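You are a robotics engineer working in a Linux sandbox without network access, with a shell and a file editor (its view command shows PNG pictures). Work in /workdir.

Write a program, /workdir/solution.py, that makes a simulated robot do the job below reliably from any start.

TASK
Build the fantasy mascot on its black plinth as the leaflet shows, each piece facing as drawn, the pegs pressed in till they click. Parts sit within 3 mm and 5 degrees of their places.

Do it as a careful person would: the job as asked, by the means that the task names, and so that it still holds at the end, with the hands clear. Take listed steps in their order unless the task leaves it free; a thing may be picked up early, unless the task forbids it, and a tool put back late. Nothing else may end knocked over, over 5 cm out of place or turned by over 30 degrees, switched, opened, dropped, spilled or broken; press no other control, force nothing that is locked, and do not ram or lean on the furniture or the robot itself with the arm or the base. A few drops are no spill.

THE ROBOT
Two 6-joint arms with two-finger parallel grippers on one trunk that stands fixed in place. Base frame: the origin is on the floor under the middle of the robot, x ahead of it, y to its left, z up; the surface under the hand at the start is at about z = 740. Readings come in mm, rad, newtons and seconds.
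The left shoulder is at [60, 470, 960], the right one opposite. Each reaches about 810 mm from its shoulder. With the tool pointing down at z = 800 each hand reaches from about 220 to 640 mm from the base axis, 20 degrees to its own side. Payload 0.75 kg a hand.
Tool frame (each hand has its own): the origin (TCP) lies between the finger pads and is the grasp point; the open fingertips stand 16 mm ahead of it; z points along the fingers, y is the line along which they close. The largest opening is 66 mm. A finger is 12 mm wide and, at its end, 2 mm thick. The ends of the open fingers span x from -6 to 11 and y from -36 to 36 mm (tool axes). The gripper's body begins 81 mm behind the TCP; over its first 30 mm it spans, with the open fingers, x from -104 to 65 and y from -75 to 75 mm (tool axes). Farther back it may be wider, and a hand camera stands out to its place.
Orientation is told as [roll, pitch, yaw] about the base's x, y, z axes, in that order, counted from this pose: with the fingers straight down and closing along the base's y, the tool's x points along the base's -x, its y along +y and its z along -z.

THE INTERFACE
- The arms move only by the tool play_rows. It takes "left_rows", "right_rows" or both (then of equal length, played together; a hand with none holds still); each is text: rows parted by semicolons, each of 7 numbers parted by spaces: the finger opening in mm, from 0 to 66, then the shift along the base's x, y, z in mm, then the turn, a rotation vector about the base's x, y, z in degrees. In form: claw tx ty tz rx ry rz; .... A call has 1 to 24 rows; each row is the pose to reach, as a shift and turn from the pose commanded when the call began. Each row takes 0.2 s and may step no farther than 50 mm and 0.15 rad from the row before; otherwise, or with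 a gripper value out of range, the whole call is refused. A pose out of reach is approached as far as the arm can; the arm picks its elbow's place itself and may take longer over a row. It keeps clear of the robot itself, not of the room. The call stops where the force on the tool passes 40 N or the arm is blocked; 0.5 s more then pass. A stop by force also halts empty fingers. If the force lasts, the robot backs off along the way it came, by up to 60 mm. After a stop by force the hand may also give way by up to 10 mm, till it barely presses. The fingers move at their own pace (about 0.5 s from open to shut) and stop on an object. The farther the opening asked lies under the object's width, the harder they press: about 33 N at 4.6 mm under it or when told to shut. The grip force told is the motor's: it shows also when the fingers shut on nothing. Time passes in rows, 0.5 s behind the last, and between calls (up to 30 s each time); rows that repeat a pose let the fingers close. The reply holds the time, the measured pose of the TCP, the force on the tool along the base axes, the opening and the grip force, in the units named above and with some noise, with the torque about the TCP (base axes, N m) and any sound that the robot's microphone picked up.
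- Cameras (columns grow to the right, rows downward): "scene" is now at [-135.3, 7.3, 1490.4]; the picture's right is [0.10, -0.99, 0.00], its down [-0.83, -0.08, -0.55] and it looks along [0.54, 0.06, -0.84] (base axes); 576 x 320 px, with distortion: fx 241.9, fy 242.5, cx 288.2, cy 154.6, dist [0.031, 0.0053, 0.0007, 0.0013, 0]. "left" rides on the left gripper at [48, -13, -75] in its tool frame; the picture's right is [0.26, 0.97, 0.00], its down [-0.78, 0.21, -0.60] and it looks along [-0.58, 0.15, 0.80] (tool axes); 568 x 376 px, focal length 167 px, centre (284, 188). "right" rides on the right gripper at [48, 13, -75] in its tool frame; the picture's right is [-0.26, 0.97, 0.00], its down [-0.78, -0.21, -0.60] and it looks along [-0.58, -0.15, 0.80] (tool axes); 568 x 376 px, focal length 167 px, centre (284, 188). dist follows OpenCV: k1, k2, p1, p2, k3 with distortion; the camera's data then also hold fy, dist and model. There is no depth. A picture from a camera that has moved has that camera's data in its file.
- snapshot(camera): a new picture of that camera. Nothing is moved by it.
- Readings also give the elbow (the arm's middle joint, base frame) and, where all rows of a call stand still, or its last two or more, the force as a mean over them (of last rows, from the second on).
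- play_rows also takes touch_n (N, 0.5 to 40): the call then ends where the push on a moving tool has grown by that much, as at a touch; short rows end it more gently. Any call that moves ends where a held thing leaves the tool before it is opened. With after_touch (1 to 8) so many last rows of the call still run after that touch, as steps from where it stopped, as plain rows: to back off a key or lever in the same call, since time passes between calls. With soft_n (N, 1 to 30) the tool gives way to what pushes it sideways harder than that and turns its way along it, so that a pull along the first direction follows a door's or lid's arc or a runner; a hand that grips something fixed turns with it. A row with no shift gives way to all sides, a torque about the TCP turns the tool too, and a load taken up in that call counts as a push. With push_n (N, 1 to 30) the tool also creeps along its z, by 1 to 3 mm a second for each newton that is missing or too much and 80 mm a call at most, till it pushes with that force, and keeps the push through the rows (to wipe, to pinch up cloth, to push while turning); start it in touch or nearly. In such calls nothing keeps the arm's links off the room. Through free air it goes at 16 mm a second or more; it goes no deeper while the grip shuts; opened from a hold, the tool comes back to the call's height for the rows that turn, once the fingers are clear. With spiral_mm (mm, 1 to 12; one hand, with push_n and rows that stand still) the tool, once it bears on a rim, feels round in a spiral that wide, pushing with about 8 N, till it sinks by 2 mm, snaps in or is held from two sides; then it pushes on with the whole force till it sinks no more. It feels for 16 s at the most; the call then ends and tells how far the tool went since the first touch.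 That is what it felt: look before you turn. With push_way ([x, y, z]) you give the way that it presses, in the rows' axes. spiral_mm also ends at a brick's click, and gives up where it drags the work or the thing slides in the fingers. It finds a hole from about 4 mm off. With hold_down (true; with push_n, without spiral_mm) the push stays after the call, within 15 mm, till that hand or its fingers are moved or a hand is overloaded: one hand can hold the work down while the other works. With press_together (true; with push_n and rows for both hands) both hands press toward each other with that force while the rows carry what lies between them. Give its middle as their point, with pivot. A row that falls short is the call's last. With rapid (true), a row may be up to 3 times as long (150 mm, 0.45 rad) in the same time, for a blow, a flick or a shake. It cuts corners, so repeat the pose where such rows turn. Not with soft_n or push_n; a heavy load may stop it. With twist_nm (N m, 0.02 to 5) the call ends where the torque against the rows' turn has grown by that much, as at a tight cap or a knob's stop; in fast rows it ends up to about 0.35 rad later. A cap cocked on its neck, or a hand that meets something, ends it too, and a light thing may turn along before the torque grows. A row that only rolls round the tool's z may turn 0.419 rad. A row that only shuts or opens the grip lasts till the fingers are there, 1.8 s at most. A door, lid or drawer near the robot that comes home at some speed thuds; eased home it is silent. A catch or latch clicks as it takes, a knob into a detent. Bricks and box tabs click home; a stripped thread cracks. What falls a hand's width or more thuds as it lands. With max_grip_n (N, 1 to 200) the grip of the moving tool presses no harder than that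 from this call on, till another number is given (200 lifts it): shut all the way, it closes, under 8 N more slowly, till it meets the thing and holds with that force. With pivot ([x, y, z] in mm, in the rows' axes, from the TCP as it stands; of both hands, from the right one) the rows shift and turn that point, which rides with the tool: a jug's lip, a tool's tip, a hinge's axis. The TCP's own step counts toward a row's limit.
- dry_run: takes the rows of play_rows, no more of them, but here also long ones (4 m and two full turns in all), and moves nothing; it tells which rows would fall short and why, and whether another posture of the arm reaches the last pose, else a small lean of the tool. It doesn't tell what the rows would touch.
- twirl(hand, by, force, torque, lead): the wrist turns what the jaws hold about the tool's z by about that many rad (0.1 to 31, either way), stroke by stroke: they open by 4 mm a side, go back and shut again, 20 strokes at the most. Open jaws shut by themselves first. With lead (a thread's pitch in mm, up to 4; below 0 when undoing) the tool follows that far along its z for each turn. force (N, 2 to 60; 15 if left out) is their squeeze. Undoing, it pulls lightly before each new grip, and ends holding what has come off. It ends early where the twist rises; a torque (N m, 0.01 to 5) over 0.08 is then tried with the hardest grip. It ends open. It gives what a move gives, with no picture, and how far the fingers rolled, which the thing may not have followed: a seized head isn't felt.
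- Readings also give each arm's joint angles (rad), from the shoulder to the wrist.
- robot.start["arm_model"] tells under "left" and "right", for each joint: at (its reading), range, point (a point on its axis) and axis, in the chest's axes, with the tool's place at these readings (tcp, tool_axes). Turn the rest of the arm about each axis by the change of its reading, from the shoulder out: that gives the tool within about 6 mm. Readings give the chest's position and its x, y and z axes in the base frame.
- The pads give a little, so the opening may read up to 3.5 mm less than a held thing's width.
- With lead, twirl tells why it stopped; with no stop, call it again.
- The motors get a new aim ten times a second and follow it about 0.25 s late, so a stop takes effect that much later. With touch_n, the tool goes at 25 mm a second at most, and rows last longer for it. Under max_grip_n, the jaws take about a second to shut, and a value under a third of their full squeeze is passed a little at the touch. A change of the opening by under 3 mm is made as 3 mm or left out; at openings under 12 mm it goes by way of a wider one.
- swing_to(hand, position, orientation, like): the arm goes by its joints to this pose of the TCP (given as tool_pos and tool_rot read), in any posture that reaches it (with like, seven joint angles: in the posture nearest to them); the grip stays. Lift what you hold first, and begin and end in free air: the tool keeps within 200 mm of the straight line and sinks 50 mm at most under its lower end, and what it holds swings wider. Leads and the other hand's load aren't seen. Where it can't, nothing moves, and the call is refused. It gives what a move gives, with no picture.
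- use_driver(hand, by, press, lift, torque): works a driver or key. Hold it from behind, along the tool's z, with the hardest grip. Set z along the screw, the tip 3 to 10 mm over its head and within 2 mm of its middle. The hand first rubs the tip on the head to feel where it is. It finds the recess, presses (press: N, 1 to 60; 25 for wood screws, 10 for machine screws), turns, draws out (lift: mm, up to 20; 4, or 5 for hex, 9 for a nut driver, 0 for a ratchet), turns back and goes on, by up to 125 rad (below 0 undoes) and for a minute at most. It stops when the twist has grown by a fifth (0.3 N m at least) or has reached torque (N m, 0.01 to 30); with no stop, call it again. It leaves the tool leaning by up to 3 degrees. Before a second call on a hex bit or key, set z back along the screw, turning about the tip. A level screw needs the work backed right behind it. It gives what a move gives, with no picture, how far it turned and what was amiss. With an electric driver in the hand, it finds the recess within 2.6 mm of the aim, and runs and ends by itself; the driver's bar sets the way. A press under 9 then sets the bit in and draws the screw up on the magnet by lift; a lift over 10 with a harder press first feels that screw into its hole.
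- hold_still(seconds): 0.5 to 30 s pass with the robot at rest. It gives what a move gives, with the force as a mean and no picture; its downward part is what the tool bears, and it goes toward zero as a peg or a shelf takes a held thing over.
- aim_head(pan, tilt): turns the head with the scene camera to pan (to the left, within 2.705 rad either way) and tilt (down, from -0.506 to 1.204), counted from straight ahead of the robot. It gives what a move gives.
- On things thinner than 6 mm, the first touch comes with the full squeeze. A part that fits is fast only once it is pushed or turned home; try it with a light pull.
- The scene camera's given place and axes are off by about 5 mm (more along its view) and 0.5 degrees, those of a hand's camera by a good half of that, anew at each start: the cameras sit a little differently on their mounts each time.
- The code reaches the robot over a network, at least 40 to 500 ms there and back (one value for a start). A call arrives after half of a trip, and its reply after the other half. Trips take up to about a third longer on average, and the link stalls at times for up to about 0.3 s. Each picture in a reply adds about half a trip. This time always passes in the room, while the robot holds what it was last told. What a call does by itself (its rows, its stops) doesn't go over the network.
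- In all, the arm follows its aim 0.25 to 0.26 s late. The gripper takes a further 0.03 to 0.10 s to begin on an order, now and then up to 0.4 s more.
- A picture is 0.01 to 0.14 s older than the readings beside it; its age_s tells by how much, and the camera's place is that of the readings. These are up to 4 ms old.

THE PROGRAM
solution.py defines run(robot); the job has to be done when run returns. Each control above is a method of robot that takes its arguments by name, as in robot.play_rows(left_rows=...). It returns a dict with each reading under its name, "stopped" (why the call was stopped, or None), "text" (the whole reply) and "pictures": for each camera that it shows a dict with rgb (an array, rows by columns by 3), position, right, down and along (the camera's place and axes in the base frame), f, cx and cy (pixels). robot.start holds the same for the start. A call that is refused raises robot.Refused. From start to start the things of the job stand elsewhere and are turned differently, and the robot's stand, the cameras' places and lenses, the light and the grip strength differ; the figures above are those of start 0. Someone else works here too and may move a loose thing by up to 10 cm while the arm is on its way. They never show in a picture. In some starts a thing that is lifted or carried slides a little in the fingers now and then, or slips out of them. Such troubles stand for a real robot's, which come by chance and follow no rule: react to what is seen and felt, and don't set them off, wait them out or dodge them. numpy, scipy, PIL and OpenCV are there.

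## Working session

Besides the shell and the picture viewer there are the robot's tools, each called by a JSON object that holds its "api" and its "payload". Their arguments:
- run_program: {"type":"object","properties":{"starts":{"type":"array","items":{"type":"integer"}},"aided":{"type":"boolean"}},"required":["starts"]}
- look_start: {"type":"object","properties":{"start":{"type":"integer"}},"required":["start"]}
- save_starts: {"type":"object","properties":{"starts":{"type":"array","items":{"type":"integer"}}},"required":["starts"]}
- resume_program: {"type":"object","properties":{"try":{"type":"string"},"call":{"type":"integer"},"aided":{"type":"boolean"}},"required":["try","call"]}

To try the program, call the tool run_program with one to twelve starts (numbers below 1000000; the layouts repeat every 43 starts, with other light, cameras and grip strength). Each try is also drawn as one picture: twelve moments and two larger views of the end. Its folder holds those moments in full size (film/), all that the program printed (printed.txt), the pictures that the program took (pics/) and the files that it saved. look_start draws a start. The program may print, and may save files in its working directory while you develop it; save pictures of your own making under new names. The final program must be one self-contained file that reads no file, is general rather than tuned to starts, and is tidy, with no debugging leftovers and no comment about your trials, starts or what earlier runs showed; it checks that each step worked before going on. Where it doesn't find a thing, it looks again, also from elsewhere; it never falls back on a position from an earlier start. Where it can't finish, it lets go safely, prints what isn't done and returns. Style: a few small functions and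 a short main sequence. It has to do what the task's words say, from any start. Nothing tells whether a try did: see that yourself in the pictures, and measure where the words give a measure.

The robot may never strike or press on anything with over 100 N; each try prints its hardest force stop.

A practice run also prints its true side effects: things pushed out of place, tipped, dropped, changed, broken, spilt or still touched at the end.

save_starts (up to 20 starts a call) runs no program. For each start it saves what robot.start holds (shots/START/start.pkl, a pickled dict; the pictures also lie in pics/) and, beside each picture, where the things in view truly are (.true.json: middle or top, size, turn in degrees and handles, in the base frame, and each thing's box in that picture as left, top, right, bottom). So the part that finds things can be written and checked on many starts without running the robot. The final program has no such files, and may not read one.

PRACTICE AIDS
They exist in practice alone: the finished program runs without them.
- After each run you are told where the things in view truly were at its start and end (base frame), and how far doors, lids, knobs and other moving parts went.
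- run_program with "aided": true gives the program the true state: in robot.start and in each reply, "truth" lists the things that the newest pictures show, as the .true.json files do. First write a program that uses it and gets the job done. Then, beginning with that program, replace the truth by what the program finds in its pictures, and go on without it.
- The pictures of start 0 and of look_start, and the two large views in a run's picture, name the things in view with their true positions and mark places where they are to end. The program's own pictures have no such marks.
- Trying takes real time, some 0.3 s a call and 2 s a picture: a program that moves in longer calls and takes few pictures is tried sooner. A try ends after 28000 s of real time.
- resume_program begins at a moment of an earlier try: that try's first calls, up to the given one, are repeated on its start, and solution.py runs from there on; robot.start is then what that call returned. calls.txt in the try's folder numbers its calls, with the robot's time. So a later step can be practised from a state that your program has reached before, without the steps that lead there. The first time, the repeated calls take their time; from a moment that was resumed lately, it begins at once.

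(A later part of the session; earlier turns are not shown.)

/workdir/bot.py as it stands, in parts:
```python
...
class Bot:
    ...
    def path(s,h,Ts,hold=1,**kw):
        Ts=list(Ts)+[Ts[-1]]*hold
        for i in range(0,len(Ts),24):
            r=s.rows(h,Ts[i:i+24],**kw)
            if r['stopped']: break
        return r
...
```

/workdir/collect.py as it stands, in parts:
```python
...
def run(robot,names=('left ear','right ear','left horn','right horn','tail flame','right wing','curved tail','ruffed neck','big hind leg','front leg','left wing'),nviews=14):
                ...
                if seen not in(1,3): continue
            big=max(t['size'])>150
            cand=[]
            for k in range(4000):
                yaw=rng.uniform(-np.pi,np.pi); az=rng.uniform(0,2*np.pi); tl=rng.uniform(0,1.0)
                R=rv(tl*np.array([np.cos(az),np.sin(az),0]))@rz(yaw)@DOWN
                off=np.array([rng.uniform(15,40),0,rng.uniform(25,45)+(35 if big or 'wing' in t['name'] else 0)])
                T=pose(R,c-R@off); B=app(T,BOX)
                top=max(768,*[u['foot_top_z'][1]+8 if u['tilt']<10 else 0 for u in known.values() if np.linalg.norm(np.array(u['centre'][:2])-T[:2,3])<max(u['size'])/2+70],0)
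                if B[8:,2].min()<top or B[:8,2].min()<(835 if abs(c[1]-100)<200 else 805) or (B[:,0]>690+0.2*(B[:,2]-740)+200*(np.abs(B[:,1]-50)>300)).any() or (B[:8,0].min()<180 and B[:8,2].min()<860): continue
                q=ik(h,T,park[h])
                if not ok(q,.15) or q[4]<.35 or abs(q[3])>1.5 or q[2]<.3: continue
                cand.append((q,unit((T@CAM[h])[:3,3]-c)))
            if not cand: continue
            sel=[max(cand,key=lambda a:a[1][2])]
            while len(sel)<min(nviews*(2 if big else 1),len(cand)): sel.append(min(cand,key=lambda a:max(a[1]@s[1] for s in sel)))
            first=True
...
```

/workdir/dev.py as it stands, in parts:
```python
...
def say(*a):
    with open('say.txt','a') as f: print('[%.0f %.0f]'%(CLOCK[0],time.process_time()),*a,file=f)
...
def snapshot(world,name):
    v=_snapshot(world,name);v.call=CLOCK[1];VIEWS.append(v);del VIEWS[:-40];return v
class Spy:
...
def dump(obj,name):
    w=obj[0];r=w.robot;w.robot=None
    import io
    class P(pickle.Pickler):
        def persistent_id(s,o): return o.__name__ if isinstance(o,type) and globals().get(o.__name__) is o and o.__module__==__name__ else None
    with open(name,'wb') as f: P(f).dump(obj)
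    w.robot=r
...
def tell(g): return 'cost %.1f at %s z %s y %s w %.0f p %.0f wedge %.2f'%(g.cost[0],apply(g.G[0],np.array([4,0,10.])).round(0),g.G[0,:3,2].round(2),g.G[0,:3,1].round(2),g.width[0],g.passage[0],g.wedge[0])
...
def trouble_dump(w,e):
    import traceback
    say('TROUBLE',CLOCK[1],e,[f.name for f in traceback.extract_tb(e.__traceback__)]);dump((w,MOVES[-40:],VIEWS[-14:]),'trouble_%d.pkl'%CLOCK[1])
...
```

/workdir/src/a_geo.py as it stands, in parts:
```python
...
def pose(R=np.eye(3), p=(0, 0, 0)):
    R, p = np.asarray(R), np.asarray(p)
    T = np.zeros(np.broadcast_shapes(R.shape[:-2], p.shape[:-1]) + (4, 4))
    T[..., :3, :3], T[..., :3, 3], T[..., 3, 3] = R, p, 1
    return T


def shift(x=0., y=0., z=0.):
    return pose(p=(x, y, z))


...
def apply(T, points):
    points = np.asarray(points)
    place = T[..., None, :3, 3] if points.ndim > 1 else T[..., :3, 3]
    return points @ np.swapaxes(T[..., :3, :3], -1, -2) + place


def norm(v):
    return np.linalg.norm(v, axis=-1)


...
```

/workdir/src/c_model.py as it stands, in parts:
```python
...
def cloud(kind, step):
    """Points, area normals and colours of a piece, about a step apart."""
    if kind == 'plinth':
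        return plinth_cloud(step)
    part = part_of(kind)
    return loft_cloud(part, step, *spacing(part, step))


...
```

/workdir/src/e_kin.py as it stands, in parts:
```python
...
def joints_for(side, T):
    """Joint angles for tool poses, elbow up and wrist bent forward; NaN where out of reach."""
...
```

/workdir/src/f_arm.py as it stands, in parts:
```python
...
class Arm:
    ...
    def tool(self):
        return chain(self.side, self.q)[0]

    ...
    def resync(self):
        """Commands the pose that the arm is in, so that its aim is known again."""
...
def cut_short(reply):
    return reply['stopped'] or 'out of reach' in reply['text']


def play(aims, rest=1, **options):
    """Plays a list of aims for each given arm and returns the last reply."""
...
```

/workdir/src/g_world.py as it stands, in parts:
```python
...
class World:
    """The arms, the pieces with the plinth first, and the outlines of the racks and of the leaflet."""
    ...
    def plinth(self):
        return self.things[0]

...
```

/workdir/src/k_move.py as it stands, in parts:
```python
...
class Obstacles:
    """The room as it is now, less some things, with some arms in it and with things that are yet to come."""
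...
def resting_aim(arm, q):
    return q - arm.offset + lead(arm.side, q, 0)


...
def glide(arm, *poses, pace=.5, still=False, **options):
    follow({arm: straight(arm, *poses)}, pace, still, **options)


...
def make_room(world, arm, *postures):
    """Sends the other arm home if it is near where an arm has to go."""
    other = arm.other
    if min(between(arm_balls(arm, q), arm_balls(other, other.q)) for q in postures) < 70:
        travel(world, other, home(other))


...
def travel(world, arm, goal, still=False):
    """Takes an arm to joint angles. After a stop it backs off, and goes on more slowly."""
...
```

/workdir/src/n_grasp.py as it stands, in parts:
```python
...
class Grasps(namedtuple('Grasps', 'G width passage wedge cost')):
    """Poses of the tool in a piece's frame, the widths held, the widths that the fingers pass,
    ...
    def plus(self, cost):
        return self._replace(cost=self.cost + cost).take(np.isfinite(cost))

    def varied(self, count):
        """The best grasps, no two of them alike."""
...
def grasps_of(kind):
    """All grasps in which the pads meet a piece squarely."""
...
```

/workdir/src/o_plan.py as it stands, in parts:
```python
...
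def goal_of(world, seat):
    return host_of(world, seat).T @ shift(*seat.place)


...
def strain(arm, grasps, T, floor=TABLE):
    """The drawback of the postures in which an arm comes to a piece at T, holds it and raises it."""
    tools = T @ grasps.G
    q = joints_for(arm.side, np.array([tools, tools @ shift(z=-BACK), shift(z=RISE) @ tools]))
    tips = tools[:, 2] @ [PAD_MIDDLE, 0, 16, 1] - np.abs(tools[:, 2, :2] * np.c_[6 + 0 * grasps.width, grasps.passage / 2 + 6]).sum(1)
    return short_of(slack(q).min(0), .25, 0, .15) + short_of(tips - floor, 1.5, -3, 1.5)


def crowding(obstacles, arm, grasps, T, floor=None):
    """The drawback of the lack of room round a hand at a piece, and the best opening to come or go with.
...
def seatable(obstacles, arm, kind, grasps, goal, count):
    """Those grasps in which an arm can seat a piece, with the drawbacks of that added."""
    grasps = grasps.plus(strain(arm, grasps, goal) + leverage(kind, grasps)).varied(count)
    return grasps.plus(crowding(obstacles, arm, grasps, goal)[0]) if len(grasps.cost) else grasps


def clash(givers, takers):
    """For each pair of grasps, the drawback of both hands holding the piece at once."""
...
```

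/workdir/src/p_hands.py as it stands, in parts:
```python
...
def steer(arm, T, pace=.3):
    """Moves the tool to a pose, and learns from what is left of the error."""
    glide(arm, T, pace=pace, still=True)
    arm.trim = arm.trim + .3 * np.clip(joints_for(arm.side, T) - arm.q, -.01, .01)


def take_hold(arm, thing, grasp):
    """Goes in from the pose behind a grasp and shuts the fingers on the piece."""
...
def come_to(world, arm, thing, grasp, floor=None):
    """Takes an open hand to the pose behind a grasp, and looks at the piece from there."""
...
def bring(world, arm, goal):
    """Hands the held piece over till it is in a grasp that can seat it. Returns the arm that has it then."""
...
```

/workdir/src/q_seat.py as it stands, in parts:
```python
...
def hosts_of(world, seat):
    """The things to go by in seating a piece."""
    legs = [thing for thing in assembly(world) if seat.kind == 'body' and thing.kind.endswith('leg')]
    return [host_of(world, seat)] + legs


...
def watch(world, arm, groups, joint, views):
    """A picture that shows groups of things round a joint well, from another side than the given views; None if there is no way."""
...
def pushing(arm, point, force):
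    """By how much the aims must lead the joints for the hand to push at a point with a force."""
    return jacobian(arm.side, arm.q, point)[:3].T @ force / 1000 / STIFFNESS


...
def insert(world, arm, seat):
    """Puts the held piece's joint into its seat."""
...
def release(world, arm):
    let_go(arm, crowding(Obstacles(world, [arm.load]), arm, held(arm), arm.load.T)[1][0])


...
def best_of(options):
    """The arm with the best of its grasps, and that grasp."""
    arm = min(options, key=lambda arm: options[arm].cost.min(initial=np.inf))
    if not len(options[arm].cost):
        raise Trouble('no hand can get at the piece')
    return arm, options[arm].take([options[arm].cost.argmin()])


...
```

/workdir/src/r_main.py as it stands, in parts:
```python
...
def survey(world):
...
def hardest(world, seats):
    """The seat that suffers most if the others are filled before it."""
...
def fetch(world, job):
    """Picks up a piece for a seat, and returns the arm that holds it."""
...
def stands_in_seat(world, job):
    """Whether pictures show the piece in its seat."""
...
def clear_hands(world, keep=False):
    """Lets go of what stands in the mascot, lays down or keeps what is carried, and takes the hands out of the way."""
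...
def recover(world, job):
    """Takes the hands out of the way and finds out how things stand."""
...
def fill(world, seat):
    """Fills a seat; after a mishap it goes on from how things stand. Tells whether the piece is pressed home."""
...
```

```bash
cd /workdir; awk '$1>3400' runs/039_start32/say.txt | grep -E "FOUND|PLAN|PRESSED|SEAT|TEXT|CUT|TROUBLE|ANEW|POKE|DRAW|stay|options|shut" | cut -c1-190 | head -70; cat dev.py | head -120
```

```text
[228 39] FOUND 20 [[ 286.31  -377.361]
[228 44] PLAN hind leg (42, 17, 0) left 1 cost 4.5 at [-2.  0. 48.] z [ 0.02 -0.97  0.26] y [ 1.   -0.   -0.06] w 40 p 41 wedge 0.03 hind leg [566.4 437.6 746. ] yaw 120 tilt 89 low 735.9
[245 44]   shut hind leg 38.1 [39.835]
[247 44]   stay inf
[247 45]   options [4.287 4.691 4.691 4.865]
[269 46]   shut hind leg 5.4 [19.062]
[272 46] TROUBLE 188 the fingers missed the hind leg ['fill', 'place', 'bring', 'hand_over', 'take_hold']
[285 46]   stay inf
[285 47]   options [4.297 4.691 4.691 4.865]
[302 48]   shut hind leg 17.9 [19.062]
[304 48]   stay 1.2641530557718395
[346 52]    TEXT 223 play_rows ['heard: snap']
[346 52]   PRESSED 14.0 of 22 [ 0.8 -0.8 -1.2] [ 0.1  1.7 10.3] -0.3000000000000007 1
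[350 53] SEAT hind leg clicks 1 True [-0.2 -0.  -0.3] mm [ 0.2 -0.   0.4] deg [41.8 17.  -0.3] to plinth [41.8 17.  -0.3] mm [ 0.2 -0.   0.4] deg
[350 59] PLAN front leg (-44, 17, 0) right 1 cost 6.1 at [-0.  3. 25.] z [ 0.24 -0.93 -0.27] y [-0.97 -0.26  0.04] w 16 p 18 wedge 0.04 front leg [402.7  37.4 747.1] yaw 47 tilt 89 low 737.9
[371 60]   shut front leg 14.7 [16.016]
[373 60]   stay inf
[373 61]   options [4.12  4.466 4.49  4.507]
[396 61]   shut front leg 22.4 [22.504]
[399 61]   stay 1.5707015453397875
[436 65]    TEXT 272 play_rows ['heard: snap']
[436 65]   PRESSED 14.0 of 18 [-0.2  0.5 -1.3] [ 0.  -1.   9.9] -0.3000000000000007 1
[440 66] SEAT front leg clicks 1 True [ 0.3  0.2 -0.2] mm [ 0.1 -0.3 -0.4] deg [-43.7  17.2  -0.2] to plinth [-43.7  17.2  -0.2] mm [ 0.1 -0.3 -0.4] deg
[440 70] PLAN hind leg (42, -17, 0) left 1 cost 5.4 at [-2.  0. 48.] z [ 0.02 -0.97  0.26] y [-1.    0.    0.06] w 40 p 41 wedge 0.03 hind leg [343.7  67.5 747.9] yaw -145 tilt 89 low 737.9
[462 70]   shut hind leg 38.4 [39.835]
[464 70]   stay inf
[464 72]   options [5.067 5.084 5.239 5.266]
[488 72]   shut hind leg 17.9 [19.89]
[491 72]   stay 1.553673915347058
[528 76]    TEXT 322 play_rows ['heard: snap']
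[528 76]   PRESSED 12.0 of 22 [-0.2 -0.8 -0.8] [-0.1 -0.4  8.5] 0.0 1
[532 77] SEAT hind leg clicks 1 True [ 0.2 -0.1 -0.3] mm [-0.2 -0.2 -0.2] deg [ 42.2 -17.1  -0.3] to plinth [ 42.2 -17.1  -0.3] mm [-0.2 -0.2 -0.2] deg
[532 78] PLAN front leg (-44, -17, 0) left 1 cost 6.2 at [-5.  0.  4.] z [-0. -1. -0.] y [ 1.   -0.   -0.03] w 29 p 30 wedge -0.01 front leg [443.3 460.6 746.3] yaw -48 tilt 89 low 737.0
[544 78]   shut front leg 28.2 [29.317]
[546 78]   stay inf
[546 80]   options [5.845 6.033 6.103 6.161]
[564 80]   shut front leg 16.6 [17.333]
[567 80]   stay 2.54621224791427
[603 88]    TEXT 367 play_rows ['heard: snap']
[603 88]   PRESSED 12.0 of 18 [-0.1 -0.1 -1. ] [9.6 8.4 9.3] 0.0 1
[607 88] SEAT front leg clicks 1 True [ 1.2 -0.  -1. ] mm [ 0.5 -0.7  0.4] deg [-42.8 -17.   -1. ] to plinth [-42.8 -17.   -1. ] mm [ 0.5 -0.7  0.4] deg
[607 89] PLAN body (0.5, 0, 87.1) left 0 cost 4.3 at [-4. -0.  2.] z [ 0.74 -0.   -0.67] y [-0.  1. -0.] w 58 p 58 wedge -0.01 body [360.1 244.8 771.1] yaw 89 tilt 0 low 737.1
[632 97]   shut body 57.9 [57.795]
[634 102]   stay 1.3889088319927365
[738 194] TROUBLE 395 the body or its seat is not to be seen ['fill', 'place', 'insert']
[788 195]   stay 1.3803552361837996
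[867 236]   PRESSED 20.0 of 20 [ 0.4  0.2 -1.1] [ 1.5 -1.  15. ] 0.0 0
[871 240] SEAT body clicks 0 True [-0.5 -0.5 -1.9] mm [ 0.1 -0.4 -0.4] deg [-0.  -0.5 85.2] to plinth [-0.  -0.5 85.2] mm [ 0.1 -0.4 -0.4] deg
[871 248] PLAN spine (27.5, 0, 39.6) right 0 cost 1.1 at [-2.  0. 20.] z [-0.87  0.   -0.5 ] y [ 0. -1. -0.] w 8 p 9 wedge 0.10 spine [ 393.7 -285.3  766.7] yaw -90 tilt 0 low 744.8
[894 250] TROUBLE 438 the spine is not where it was ['fill', 'place', 'fetch', 'pick', 'come_to']
[912 253] PLAN spine (27.5, 0, 39.6) left 0 cost 3.4 at [ 3. -0. 21.] z [ 0.9   0.26 -0.35] y [-0.24  0.97  0.09] w 9 p 10 wedge 0.05 spine [ 395.4 -153.6  767.3] yaw -91 tilt 0 low 745.3
[924 253]   shut spine 7.0 [8.827]
[928 253]   DRAW 0.06547241 456 [-7.3 -0.9 -5.2] mm [ 0.3  1.  -0.3] deg [  7.9 -14.7 -15.6]
[934 253] TROUBLE 459 the spine sticks in the rack ['fill', 'place', 'fetch', 'pick', 'draw_out']
[950 257] PLAN spine (27.5, 0, 39.6) right 0 cost 3.6 at [ 2.  0. 18.] z [-0.5   0.   -0.87] y [0. 1. 0.] w 9 p 9 wedge 0.08 spine [ 393.3 -327.6  767.2] yaw 90 tilt 0 low 745.2
[956 257] TROUBLE 469 the spine is not where it was ['fill', 'place', 'fetch', 'pick', 'come_to']
[970 268] PLAN spine (27.5, 0, 39.6) left 0 cost 6.0 at [ 6.  0. 19.] z [ 0.87 -0.   -0.5 ] y [0. 1. 0.] w 8 p 9 wedge 0.03 spine [ 394.6 -153.7  770.2] yaw -86 tilt 1 low 748.2
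[992 268]   shut spine 7.0 [7.781]
[996 268]   DRAW 0.881609 488 [ 1.1 -0.8 -4.1] mm [ 0.2  1.7 -0.6] deg [ 13.7 -18.6 -14.2]
[998 269]   stay 0.6445214245635245
[999 269]    TEXT 491 play_rows ['stopped in row 4 (left hand): the force on the tool passed its limit at 40 N (the readings are from after the stop); the commanded pose is now the measured 
[999 269] CUT ['stopped in row 4 (left hand): the force on the tool passed its limit at 40 N (the readings are from after the stop); the commanded pose is now the measured one']
[1003 269]    TEXT 494 play_rows ['stopped in row 6 (left hand): the force on the tool passed its limit at 40 N (the readings are from after the stop); the commanded pose is now the measured
[1003 269] CUT ['stopped in row 6 (left hand): the force on the tool passed its limit at 40 N (the readings are from after the stop); the commanded pose is now the measured one']
[1004 269] TROUBLE 495 the arm was stopped ['fill', 'place', 'insert', 'travel', 'follow']
[1009 269]    TEXT 497 play_rows ['stopped in row 4 (left hand): the force on the tool passed its limit at 40 N (the readings are from after the stop); the commanded pose is now the measured
[1009 269] CUT ['stopped in row 4 (left hand): the force on the tool passed its limit at 40 N (the readings are from after the stop); the commanded pose is now the measured one']
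[1011 269]    TEXT 499 play_rows ['stopped in row 4 (left hand): the force on the tool passed its limit at 40 N (the readings are from after the stop); the commanded pose is now the measured
[1011 269] CUT ['stopped in row 4 (left hand): the force on the tool passed its limit at 40 N (the readings are from after the stop); the commanded pose is now the measured one']
[1014 269]    TEXT 502 play_rows ['stopped in row 5 (left hand): the force on the tool passed its limit at 40 N (the readings are from after the stop); the commanded pose is now the measured
import glob,pickle,sys,time,os
for _f in sorted(glob.glob(os.environ.get('SRC','/workdir/src')+'/[a-y]_*.py')): exec(compile(open(_f).read(),_f,'exec'))
def show(im,f='a'): cv2.imwrite(f'/workdir/v/{f}.png',np.ascontiguousarray(np.clip(im,0,255).astype(np.uint8)[...,::-1]))
def sheet(ims,n):
    ims=list(ims); ims+=[ims[0]*0]*(-len(ims)%n); return np.vstack([np.hstack(ims[i:i+n]) for i in range(0,len(ims),n)])
def crop(im,c,r,out):
    s=out/(2*r); M=np.array([[s,0,out/2-s*c[0]],[0,s,out/2-s*c[1]]]); return cv2.warpAffine(im,M,(out,out),flags=cv2.INTER_CUBIC)
np.set_printoptions(precision=3,suppress=True,linewidth=170)
LOG=[];MOVES=[];VIEWS=[]
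def say(*a):
    with open('say.txt','a') as f: print('[%.0f %.0f]'%(CLOCK[0],time.process_time()),*a,file=f)
CLOCK=[0,0]
def note_move(arm,way,still): MOVES.append((arm.name,np.array(way),arm.aim,arm.q,arm.offset,arm.trim,still,arm.load and arm.load.kind,CLOCK[0]))
_snapshot=snapshot
def snapshot(world,name):
    v=_snapshot(world,name);v.call=CLOCK[1];VIEWS.append(v);del VIEWS[:-40];return v
class Spy:
    def __init__(s,r): s.r=r;s.start=r.start;s.Refused=r.Refused
    def __getattr__(s,n):
        def call(**k):
            o=getattr(s.r,n)(**k);CLOCK[1]+=1
            if 't' in o: CLOCK[0]=o['t']
            odd=[l for l in o.get('text','').split('\n') if l and not l.startswith(('t:','left_','right_','chest','stops so far','head pan','left joints','right joints'))]
            odd=[l for l in odd if n!='snapshot' or 'heard' in l]
            if odd and n!='dry_run': say('   TEXT',CLOCK[1],n,odd)
            return o
        return call
def dump(obj,name):
    w=obj[0];r=w.robot;w.robot=None
    import io
    class P(pickle.Pickler):
        def persistent_id(s,o): return o.__name__ if isinstance(o,type) and globals().get(o.__name__) is o and o.__module__==__name__ else None
    with open(name,'wb') as f: P(f).dump(obj)
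    w.robot=r
def undump(name):
    class U(pickle.Unpickler):
        def persistent_load(s,n): return globals()[n]
    o=U(open(name,'rb')).load();w=o[0]
    if not hasattr(w,'extent'):
        w.extent=np.array([[400.,-300],[450,300]]);w.widen(np.vstack(w.decks()+[t.middle for t in w.things]));w.clicks=0
        for a in w.arms: a.world=w
    return o
NAME={'front leg':'front leg','big hind leg':'hind leg','ruffed neck':'neck','curved tail':'tail','tail flame':'flame','back spine':'spine','mascot head':'head','mascot body':'body','mascot plinth':'plinth'}
def describe(t):
    p=cloud(t.kind,2.)[0];c=apply(t.T,(p.min(0)+p.max(0))/2)
    return '%s %s yaw %.0f tilt %.0f low %.1f'%(t.kind,c.round(1),np.degrees(np.arctan2(t.T[1,0],t.T[0,0])),np.degrees(np.arccos(np.clip(t.T[2,2],-1,1))),t.points()[:,2].min())
def overlay(v,t,size=200,pad=1.):
    v.hook=lambda L:(L['image'],L['expected']*(.5+.5*L['free'][...,None]));o=compare(v,v.front([t]),cloud(t.kind,v.step(t,.6)),inv(v.C)@t.T,1,t.kind!='plinth');v.hook=None
    if o is None: return [np.zeros((size,size,3),np.uint8)]*2
    h,w=o[0].shape[:2];return [crop(np.clip(a*1.3,0,255).astype(np.uint8),(w/2,h/2),max(h,w)/2*pad,size) for a in o[:2]]
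def change(A,B):
    d=step_of(inv(A)@B);return '%s mm %s deg'%(d[:3].round(1),np.degrees(d[3:]).round(1))
def ncalls(run): return int([l for l in open(f'/workdir/runs/{run}/calls.txt') if l.strip()][-1].split()[0].strip(':.'))
def revive(path,robot):
    w=undump(path)[0];w.robot=Spy(robot)
    for a in w.arms: a.astray=False;a.note(robot.start)
    return w
def shots(views,things,name,size=260):
    ims=[]
    for v in views:
        ims.append(cv2.resize(v.image,(size*568//376,size)))
        for t in things: ims+=overlay(v,t,size)
    n=len(ims)//len(views);im=np.vstack([np.hstack(ims[i:i+n]) for i in range(0,len(ims),n)]);cv2.imwrite(name+'.png',np.ascontiguousarray(im[...,::-1]))
def topmap(w,s=1.):
    im=np.full((int(560*s),int(1300*s),3),200,np.uint8)
    P=lambda p:np.stack([(650-p[...,1])*s,(720-p[...,0])*s],-1).astype(np.int32)
    for d in w.decks(): cv2.fillConvexPoly(im,P(d),(150,130,100))
    cv2.polylines(im,[P(leaflet_corners(w.leaflet)[[0,1,5,4]])],True,(0,0,0))
    pts=np.vstack([t.points(1.) for t in w.things]);col=np.vstack([cloud(t.kind,1.)[2] for t in w.things]);o=np.argsort(pts[:,2])
    u=P(pts[o]);ok=(u>=0).all(1)&(u<im.shape[1::-1]).all(1);im[u[ok,1],u[ok,0]]=col[o][ok]
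    u=P(w.clutter);ok=(u>=0).all(1)&(u<im.shape[1::-1]).all(1);im[u[ok,1],u[ok,0]]=(255,0,0)
    return im
def tell(g): return 'cost %.1f at %s z %s y %s w %.0f p %.0f wedge %.2f'%(g.cost[0],apply(g.G[0],np.array([4,0,10.])).round(0),g.G[0,:3,2].round(2),g.G[0,:3,1].round(2),g.width[0],g.passage[0],g.wedge[0])
def report(w,thing,seat,missing):
    hosts=hosts_of(w,seat);keep=[t.T for t in [thing]+hosts]
    r=fit([[thing],hosts],both_views(w),[(2,.05),(2,.01)],(1.4,1,1,.7,.7))
    say('SEATED' if missing>=0 else 'NO SNAP %d'%missing,seat.kind,r.misfit,r.pixels,change(goal_of(w,seat),thing.T),(inv(hosts[0].T)@thing.T)[:3,3].round(1))
    for t,T in zip([thing]+hosts,keep): t.T=T
def underside(w,arm):
    t=arm.load;n=3000
    R=spin(2,RANDOM.uniform(-3.2,3.2,n))@turn(RANDOM.normal(size=(n,3))*(.3 if t.kind in('body','head') else 1))@arm.tool[:3,:3]
    T=pose(R,[400,60*arm.side,1040]);q=joints_for(arm.side,T);down=-(T@arm.grip)[:,:3,2]
    best=q[np.argmax(np.minimum(slack(q),.2)*10+down@[0,-arm.side*.8,0])]
    make_room(w,arm,best);travel(w,arm,best,still=True);o=arm.other;old=[];out=[]
    for k in range(4):
        q,sight=viewpoints(Obstacles(w,[],[arm]),o,apply(t.T,joint_of(t.kind)),(100,150),-1.3,30000)
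        c=-4*sight@t.T[:3,2]+sum(5*np.maximum(.5-norm(sight-s),0) for s in old);i=np.argmin(c);old.append(sight[i])
        travel(w,o,q[i],still=True);V=both_views(w);fit_load(arm,V);out.append((V,t.T))
    dump((w,out),'under_%s.pkl'%t.kind);travel(w,o,home(o))
def trouble_dump(w,e):
    import traceback
    say('TROUBLE',CLOCK[1],e,[f.name for f in traceback.extract_tb(e.__traceback__)]);dump((w,MOVES[-40:],VIEWS[-14:]),'trouble_%d.pkl'%CLOCK[1])
def full(robot):
    try: run(robot)
    finally:
        if VIEWS: dump((VIEWS[-1].world,MOVES,VIEWS),'state.pkl')
def dots(v,things,colour=(0,255,0)):
    im=np.clip(v.level(1)*1.3,0,255).astype(np.uint8).copy()
    for t in things:
        uv,z=v.project(t.points(3.)[::3]);u=uv.round().astype(int);ok=(z>10)&(u>=0).all(1)&(u<im.shape[1::-1]).all(1);im[u[ok,1],u[ok,0]]=colour
    return im
```

```bash
cd /workdir; cat > lg <<'E'
#!/bin/bash
# lg RUN t0 t1 [pattern] [max] [width]
P=${4:-"FOUND|PLAN|PRESSED|SEAT|CUT|TROUBLE|ANEW|POKE|DRAW"}
awk -v a=$2 -v b=$3 '{t=substr($1,2)+0} /^\[/ && t>=a && t<=b' runs/$1/say.txt | grep -E "$P" | sed -E 's/  +/ /g; s/ to plinth.*//; s/\[ /[/g' | cut -c1-${6:-150} | head -${5:-50}
E
chmod +x lg; ./lg 039_start32 3489 5000 "" 40; python3 -c "
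from dev import *
im=cv2.imread('runs/039_start0/film.png');print(im.shape)
"
```

```text
[3489 742] SEAT left wing clicks 0 True [-1.9 3.3 1.9] mm [2.3 0.3 1. ] deg [-21.9 -13.7 34.3]
[3545 752] TROUBLE 1857 no left wing can be picked up ['fill', 'place', 'fetch']
[3596 761] PLAN right wing (-20, 17, 32.4) right 2 cost 26.5 at [-0. -3. -11.] z [-0. -0.97 0.26] y [-1. 0. 0.] w 6 p 7 wedge 0.00 right wing [509.9 -
[3604 764] TROUBLE 1915 a pose is out of reach ['fill', 'place', 'fetch', 'pick', 'take_hold', 'steer', 'glide', 'straight']
[3623 767] PLAN right wing (-20, 17, 32.4) right 2 cost 28.6 at [-0. -3. -11.] z [-0. -0.97 0.26] y [1. -0. -0.] w 6 p 7 wedge 0.00 right wing [517. -
[3699 777] TROUBLE 1964 the fingers missed the right wing ['fill', 'place', 'bring', 'hand_over', 'take_hold']
[3736 781] TROUBLE 1980 the fingers missed the right wing ['fill', 'place', 'bring', 'hand_over', 'take_hold']
[3768 785] TROUBLE 1995 the fingers missed the right wing ['fill', 'place', 'bring', 'hand_over', 'take_hold']
[3800 789] TROUBLE 2009 the fingers missed the right wing ['fill', 'place', 'bring', 'hand_over', 'take_hold']
[3833 794] TROUBLE 2022 the fingers missed the right wing ['fill', 'place', 'bring', 'hand_over', 'take_hold']
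[3865 798] TROUBLE 2035 the fingers missed the right wing ['fill', 'place', 'bring', 'hand_over', 'take_hold']
[3899 803] TROUBLE 2051 the fingers missed the right wing ['fill', 'place', 'bring', 'hand_over', 'take_hold']
[3930 807] TROUBLE 2065 the fingers missed the right wing ['fill', 'place', 'bring', 'hand_over', 'take_hold']
[3962 811] TROUBLE 2079 the fingers missed the right wing ['fill', 'place', 'bring', 'hand_over', 'take_hold']
[3995 817] TROUBLE 2094 the fingers missed the right wing ['fill', 'place', 'bring', 'hand_over', 'take_hold']
[4024 821] TROUBLE 2106 the fingers missed the right wing ['fill', 'place', 'bring', 'hand_over', 'take_hold']
(1000, 1280, 3)
```

View /workdir/runs/039_start0/film.png

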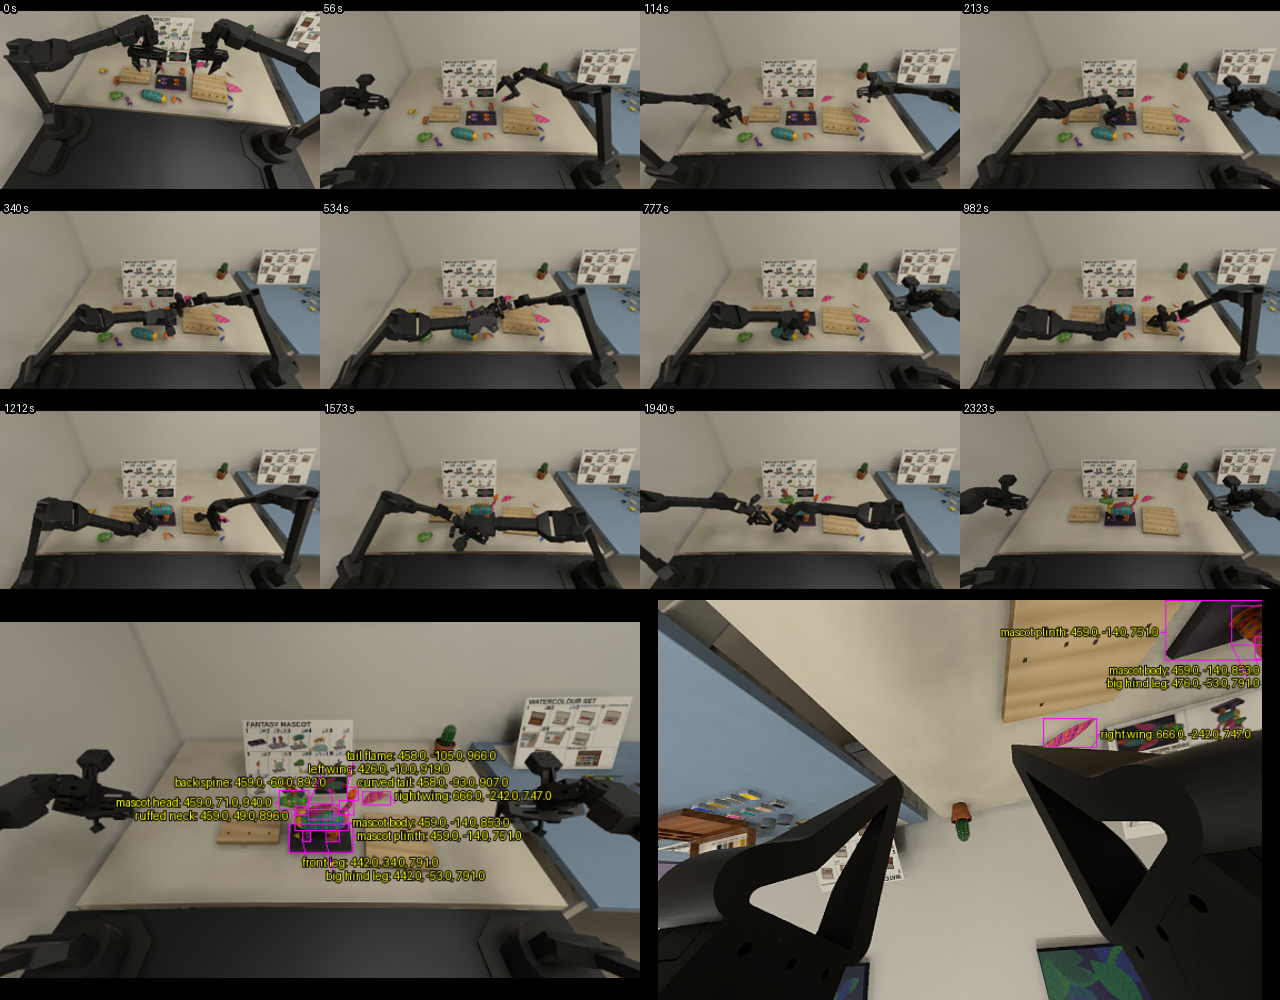

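```bash
cd /workdir; cat > exp.py <<'E'
from dev import *
import dev
def truth(w,tag):
    r=w.robot.snapshot(camera='scene')
    T=r.get('truth') or []
    if isinstance(T,dict): T=T.get('things',T)
    say('TRUTH',tag,'clicks',w.clicks,[(t['name'][-9:],t['centre'],t['foot_top_z'],t['tilt']) for t in T if any(k in t['name'] for k in('body','leg'))])
def pokes_of(w,thing,spot,arm):
    points = cloud(thing.kind, 1.)[0]
    top = points[norm(points[:, :2] - spot) < 6, 2].max()
    R = Rotation.random(3000, RANDOM).as_matrix();R = R[R[:, 2, 2] < -.5]
    G = pose(R, np.c_[np.tile(spot, (len(R), 1)), top + np.abs(R[:, 2, :2]) @ [6, 2]]) @ shift(-PAD_MIDDLE, 0, -16)
    pokes, obstacles = Grasps(G, *np.zeros((3, len(G))), 3 + 3 * R[:, 2, 2]), Obstacles(w, [thing])
    f=pokes.plus(strain(arm, pokes, thing.T)).varied(60)
    return f.plus(crowding(obstacles, arm, f, thing.T)[0])
def press2(w,thing,poses,most,pics=None):
    for a,T in poses.items():
        a.claw=0.;travel(w,a,joints_for(a.side,shift(z=RISE)@T))
    for a,T in poses.items():
        for h in (8,6): steer(a,shift(z=h)@T)
        glide(a,T,pace=.1)
    rest={a:resting_aim(a,joints_for(a.side,T)) for a,T in poses.items()}
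    pt={a:apply(T,np.array([PAD_MIDDLE,0,16])) for a,T in poses.items()}
    for force in np.r_[5,10:most+1:4]:
        r=play({a:np.linspace(a.aim,rest[a]+pushing(a,pt[a],-force*UP),3)[1:] for a in poses},rest=0)
        say('  P2',force,w.clicks,[((apply(a.tool@inv(T),pt[a])-pt[a]).round(1),a.force) for a,T in poses.items()])
        if pics is not None and force in (5,18,30,38): pics.append((force,snapshot(w,next(iter(poses)).other.name)))
        if cut_short(r):
            for a in poses: a.resync()
            break
    truth(w,'loaded')
    play({a:np.linspace(a.aim,resting_aim(a,a.q),4)[1:] for a in poses})
    for a,T in poses.items(): glide(a,shift(z=RISE)@T)
    if pics is not None: pics.append((0,snapshot(w,next(iter(poses)).other.name)))
def run(robot):
    w=World(Spy(robot));survey(w)
    seats=SEATS[:4]
    while seats:
        s=hardest(w,seats);seats.remove(s);fill(w,s)
    truth(w,'legs')
    job=Job(w,SEATS[4]);arm=bring(w,fetch(w,job),goal_of(w,job.seat))
    for k in range(3):
        try: insert(w,arm,job.seat);break
        except Trouble as e: trouble_dump(w,e);recover(w,job);job.mishaps=0
    truth(w,'held');release(w,arm);stands_in_seat(w,job);truth(w,'loose');b=job.thing
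    clear_hands(w);out=[]
    for spot in ((0,0),(-54,0),(56,0)):
        try:
            a,way=best_of({a:pokes_of(w,b,spot,a) for a in w.arms});T=b.T@way.G[0]
            a.claw=0.;make_room(w,a,joints_for(a.side,T));travel(w,a,joints_for(a.side,shift(z=RISE)@T))
            v=watch(w,a.other,[[b],hosts_of(w,job.seat)[1:]],apply(b.T,np.array([spot[0]*.7,0,-28.])),[]);pics=[(-1,v)]
            say('ONE',spot,a.name,tell(way));press2(w,b,{a:T},38,pics);truth(w,'one %s'%(spot,));out.append((spot,pics,b.T))
        except Trouble as e: trouble_dump(w,e)
        clear_hands(w)
    dump((w,out),'pokes.pkl')
    for A,B in (((-56,0),(-36,0)),((34,0),(54,0)),((-20,0),(20,0))):
        try:
            best=None
            for p,q in ((A,B),(B,A)):
                L,R=pokes_of(w,b,p,w.arms[0]),pokes_of(w,b,q,w.arms[1])
                if not len(L.cost) or not len(R.cost): continue
                c=clash(L,R)+L.cost[:,None]+R.cost;i,j=np.unravel_index(c.argmin(),c.shape)
                if best is None or c[i,j]<best[0]: best=c[i,j],L.G[i],R.G[j]
            say('TWO',A,B,best[0],best[1][:3,2],best[2][:3,2])
            if np.isfinite(best[0]): press2(w,b,{w.arms[0]:b.T@best[1],w.arms[1]:b.T@best[2]},38);truth(w,'two')
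        except Trouble as e: trouble_dump(w,e)
        clear_hands(w)
    stands_in_seat(w,job)
    g=grasps_of('body');o=Obstacles(w,[b])
    a,g=best_of({a:seatable(o,a,'body',g,b.T,200) for a in w.arms});come_to(w,a,b,g);take_hold(a,b,g)
    glide(a,shift(z=8)@a.tool,pace=.1);truth(w,'lifted');glide(a,shift(z=-8)@a.tool,pace=.1);release(w,a);clear_hands(w);truth(w,'end')
E
cat > solution.py <<'E'
import sys; sys.path.insert(0,"/workdir")
from exp import run
E
python3 -c "import exp"
```

```text
(no output)
```

{"api": "run_program", "payload": {"starts": [0,19], "aided": true}}

```text
start 0: the program ran to its end; ended at 1124 s after 641 calls; force stops 2, the hardest at 40 N; side effects: none; picture: runs/040_start0/film.png
truly, at the start (base frame, mm): mascot plinth middle [465.0, -20.0, 751.0], turned -90.0 degrees; mascot body middle [329.0, 87.0, 773.0], turned 78.0 degrees; front leg middle [600.0, 235.0, 749.0], turned -2.0 degrees; front leg middle [289.0, 241.0, 749.0], turned 121.0 degrees; big hind leg middle [445.0, 363.0, 750.0], turned 91.0 degrees; big hind leg middle [581.0, -99.0, 750.0], turned -99.0 degrees; back spine middle [379.0, -188.0, 771.0], turned -95.0 degrees; back spine middle [376.0, -230.0, 771.0], turned 85.0 degrees; back spine middle [373.0, -275.0, 771.0], turned -5.0 degrees; back spine middle [368.0, -320.0, 771.0], turned -95.0 degrees; back spine middle [364.0, -361.0, 771.0], turned 85.0 degrees; ruffed neck middle [520.0, 482.0, 757.0], turned 104.0 degrees; curved tail middle [594.0, 50.0, 748.0], turned 87.0 degrees; left wing middle [468.0, -438.0, 754.0], turned -52.0 degrees; right wing middle [666.0, -242.0, 747.0], turned 178.0 degrees; mascot head middle [319.0, 326.0, 761.0], turned 117.0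 degrees
truly, at the end (base frame, mm): mascot plinth middle [460.0, -18.0, 751.0], turned -89.0 degrees; mascot body middle [460.0, -19.0, 853.0], turned -89.0 degrees; front leg middle [442.0, 30.0, 791.0], turned -87.0 degrees; front leg middle [476.0, 30.0, 791.0], turned -89.0 degrees; big hind leg middle [477.0, -57.0, 791.0], turned -89.0 degrees; big hind leg middle [443.0, -58.0, 791.0], turned -89.0 degrees; back spine middle [379.0, -188.0, 771.0], turned -95.0 degrees; back spine middle [376.0, -230.0, 771.0], turned 85.0 degrees; back spine middle [373.0, -275.0, 771.0], turned -5.0 degrees; back spine middle [368.0, -320.0, 771.0], turned -95.0 degrees; back spine middle [364.0, -361.0, 771.0], turned 85.0 degrees; ruffed neck middle [520.0, 482.0, 757.0], turned 104.0 degrees; curved tail middle [594.0, 50.0, 748.0], turned 87.0 degrees; left wing middle [468.0, -438.0, 754.0], turned -52.0 degrees; right wing middle [666.0, -242.0, 747.0], turned 178.0 degrees; mascot head middle [319.0, 326.0, 761.0], turned 117.0 degrees

start 19: the program crashed; ended at 1161 s after 844 calls; force stops 0; side effects: none; picture: runs/040_start19/film.png
truly, at the start (base frame, mm): mascot plinth middle [452.0, 11.0, 751.0], turned -3.0 degrees; mascot body middle [258.0, 135.0, 773.0], turned -79.0 degrees; front leg middle [500.0, 385.0, 749.0], turned 141.0 degrees; front leg middle [417.0, 395.0, 749.0], turned 101.0 degrees; big hind leg middle [633.0, 156.0, 754.0], turned 165.0 degrees; big hind leg middle [549.0, 372.0, 750.0], turned 18.0 degrees; back spine middle [340.0, -195.0, 771.0], turned -90.0 degrees; back spine middle [340.0, -237.0, 771.0], turned 90.0 degrees; back spine middle [341.0, -282.0, 771.0], turned 0.0 degrees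; back spine middle [340.0, -327.0, 771.0], turned -90.0 degrees; back spine middle [340.0, -369.0, 771.0], turned 90.0 degrees; ruffed neck middle [244.0, 310.0, 757.0], turned 107.0 degrees; curved tail middle [533.0, 310.0, 748.0], turned -3.0 degrees; left wing middle [616.0, -186.0, 744.0], turned 114.0 degrees; right wing middle [286.0, -476.0, 747.0], turned 164.0 degrees; mascot head middle [324.0, 424.0, 761.0], turned 167.0 degrees
truly, at the end (base frame, mm): mascot plinth middle [451.0, 10.0, 751.0], turned -2.0 degrees; mascot body middle [258.0, 135.0, 773.0], turned -79.0 degrees; front leg middle [403.0, -5.0, 791.0], turned -1.0 degrees; front leg middle [404.0, 29.0, 791.0], turned -3.0 degrees; big hind leg middle [632.0, 153.0, 751.0], turned 128.0 degrees; big hind leg middle [490.0, -9.0, 791.0], turned -1.0 degrees; ruffed neck middle [244.0, 310.0, 757.0], turned 107.0 degrees; curved tail middle [533.0, 310.0, 748.0], turned -3.0 degrees; left wing middle [616.0, -186.0, 744.0], turned 114.0 degrees; right wing middle [286.0, -476.0, 747.0], turned 164.0 degrees; mascot head middle [324.0, 424.0, 761.0], turned 167.0 degrees; tail flame middle [273.0, -36.0, 747.0], turned 85.0 degrees; left horn middle [521.0, -447.0, 744.0], turned -21.0 degrees; left ear middle [502.0, -469.0, 745.0], turned -134.0 degrees; right horn middle [242.0, -239.0, 747.0], turned -32.0 degrees; right ear middle [449.0, -139.0, 745.0], turned -36.0 degrees
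Traceback (most recent call last):
  File "/workdir/exp.py", line 39, in run
    s=hardest(w,seats);seats.remove(s);fill(w,s)
                                       ~~~~^^^^^
  File "/workdir/src/r_main.py", line 157, in fill
    raise Trouble('the %s could not be fitted' % seat.kind)
dev.Trouble: the hind leg could not be fitted
```

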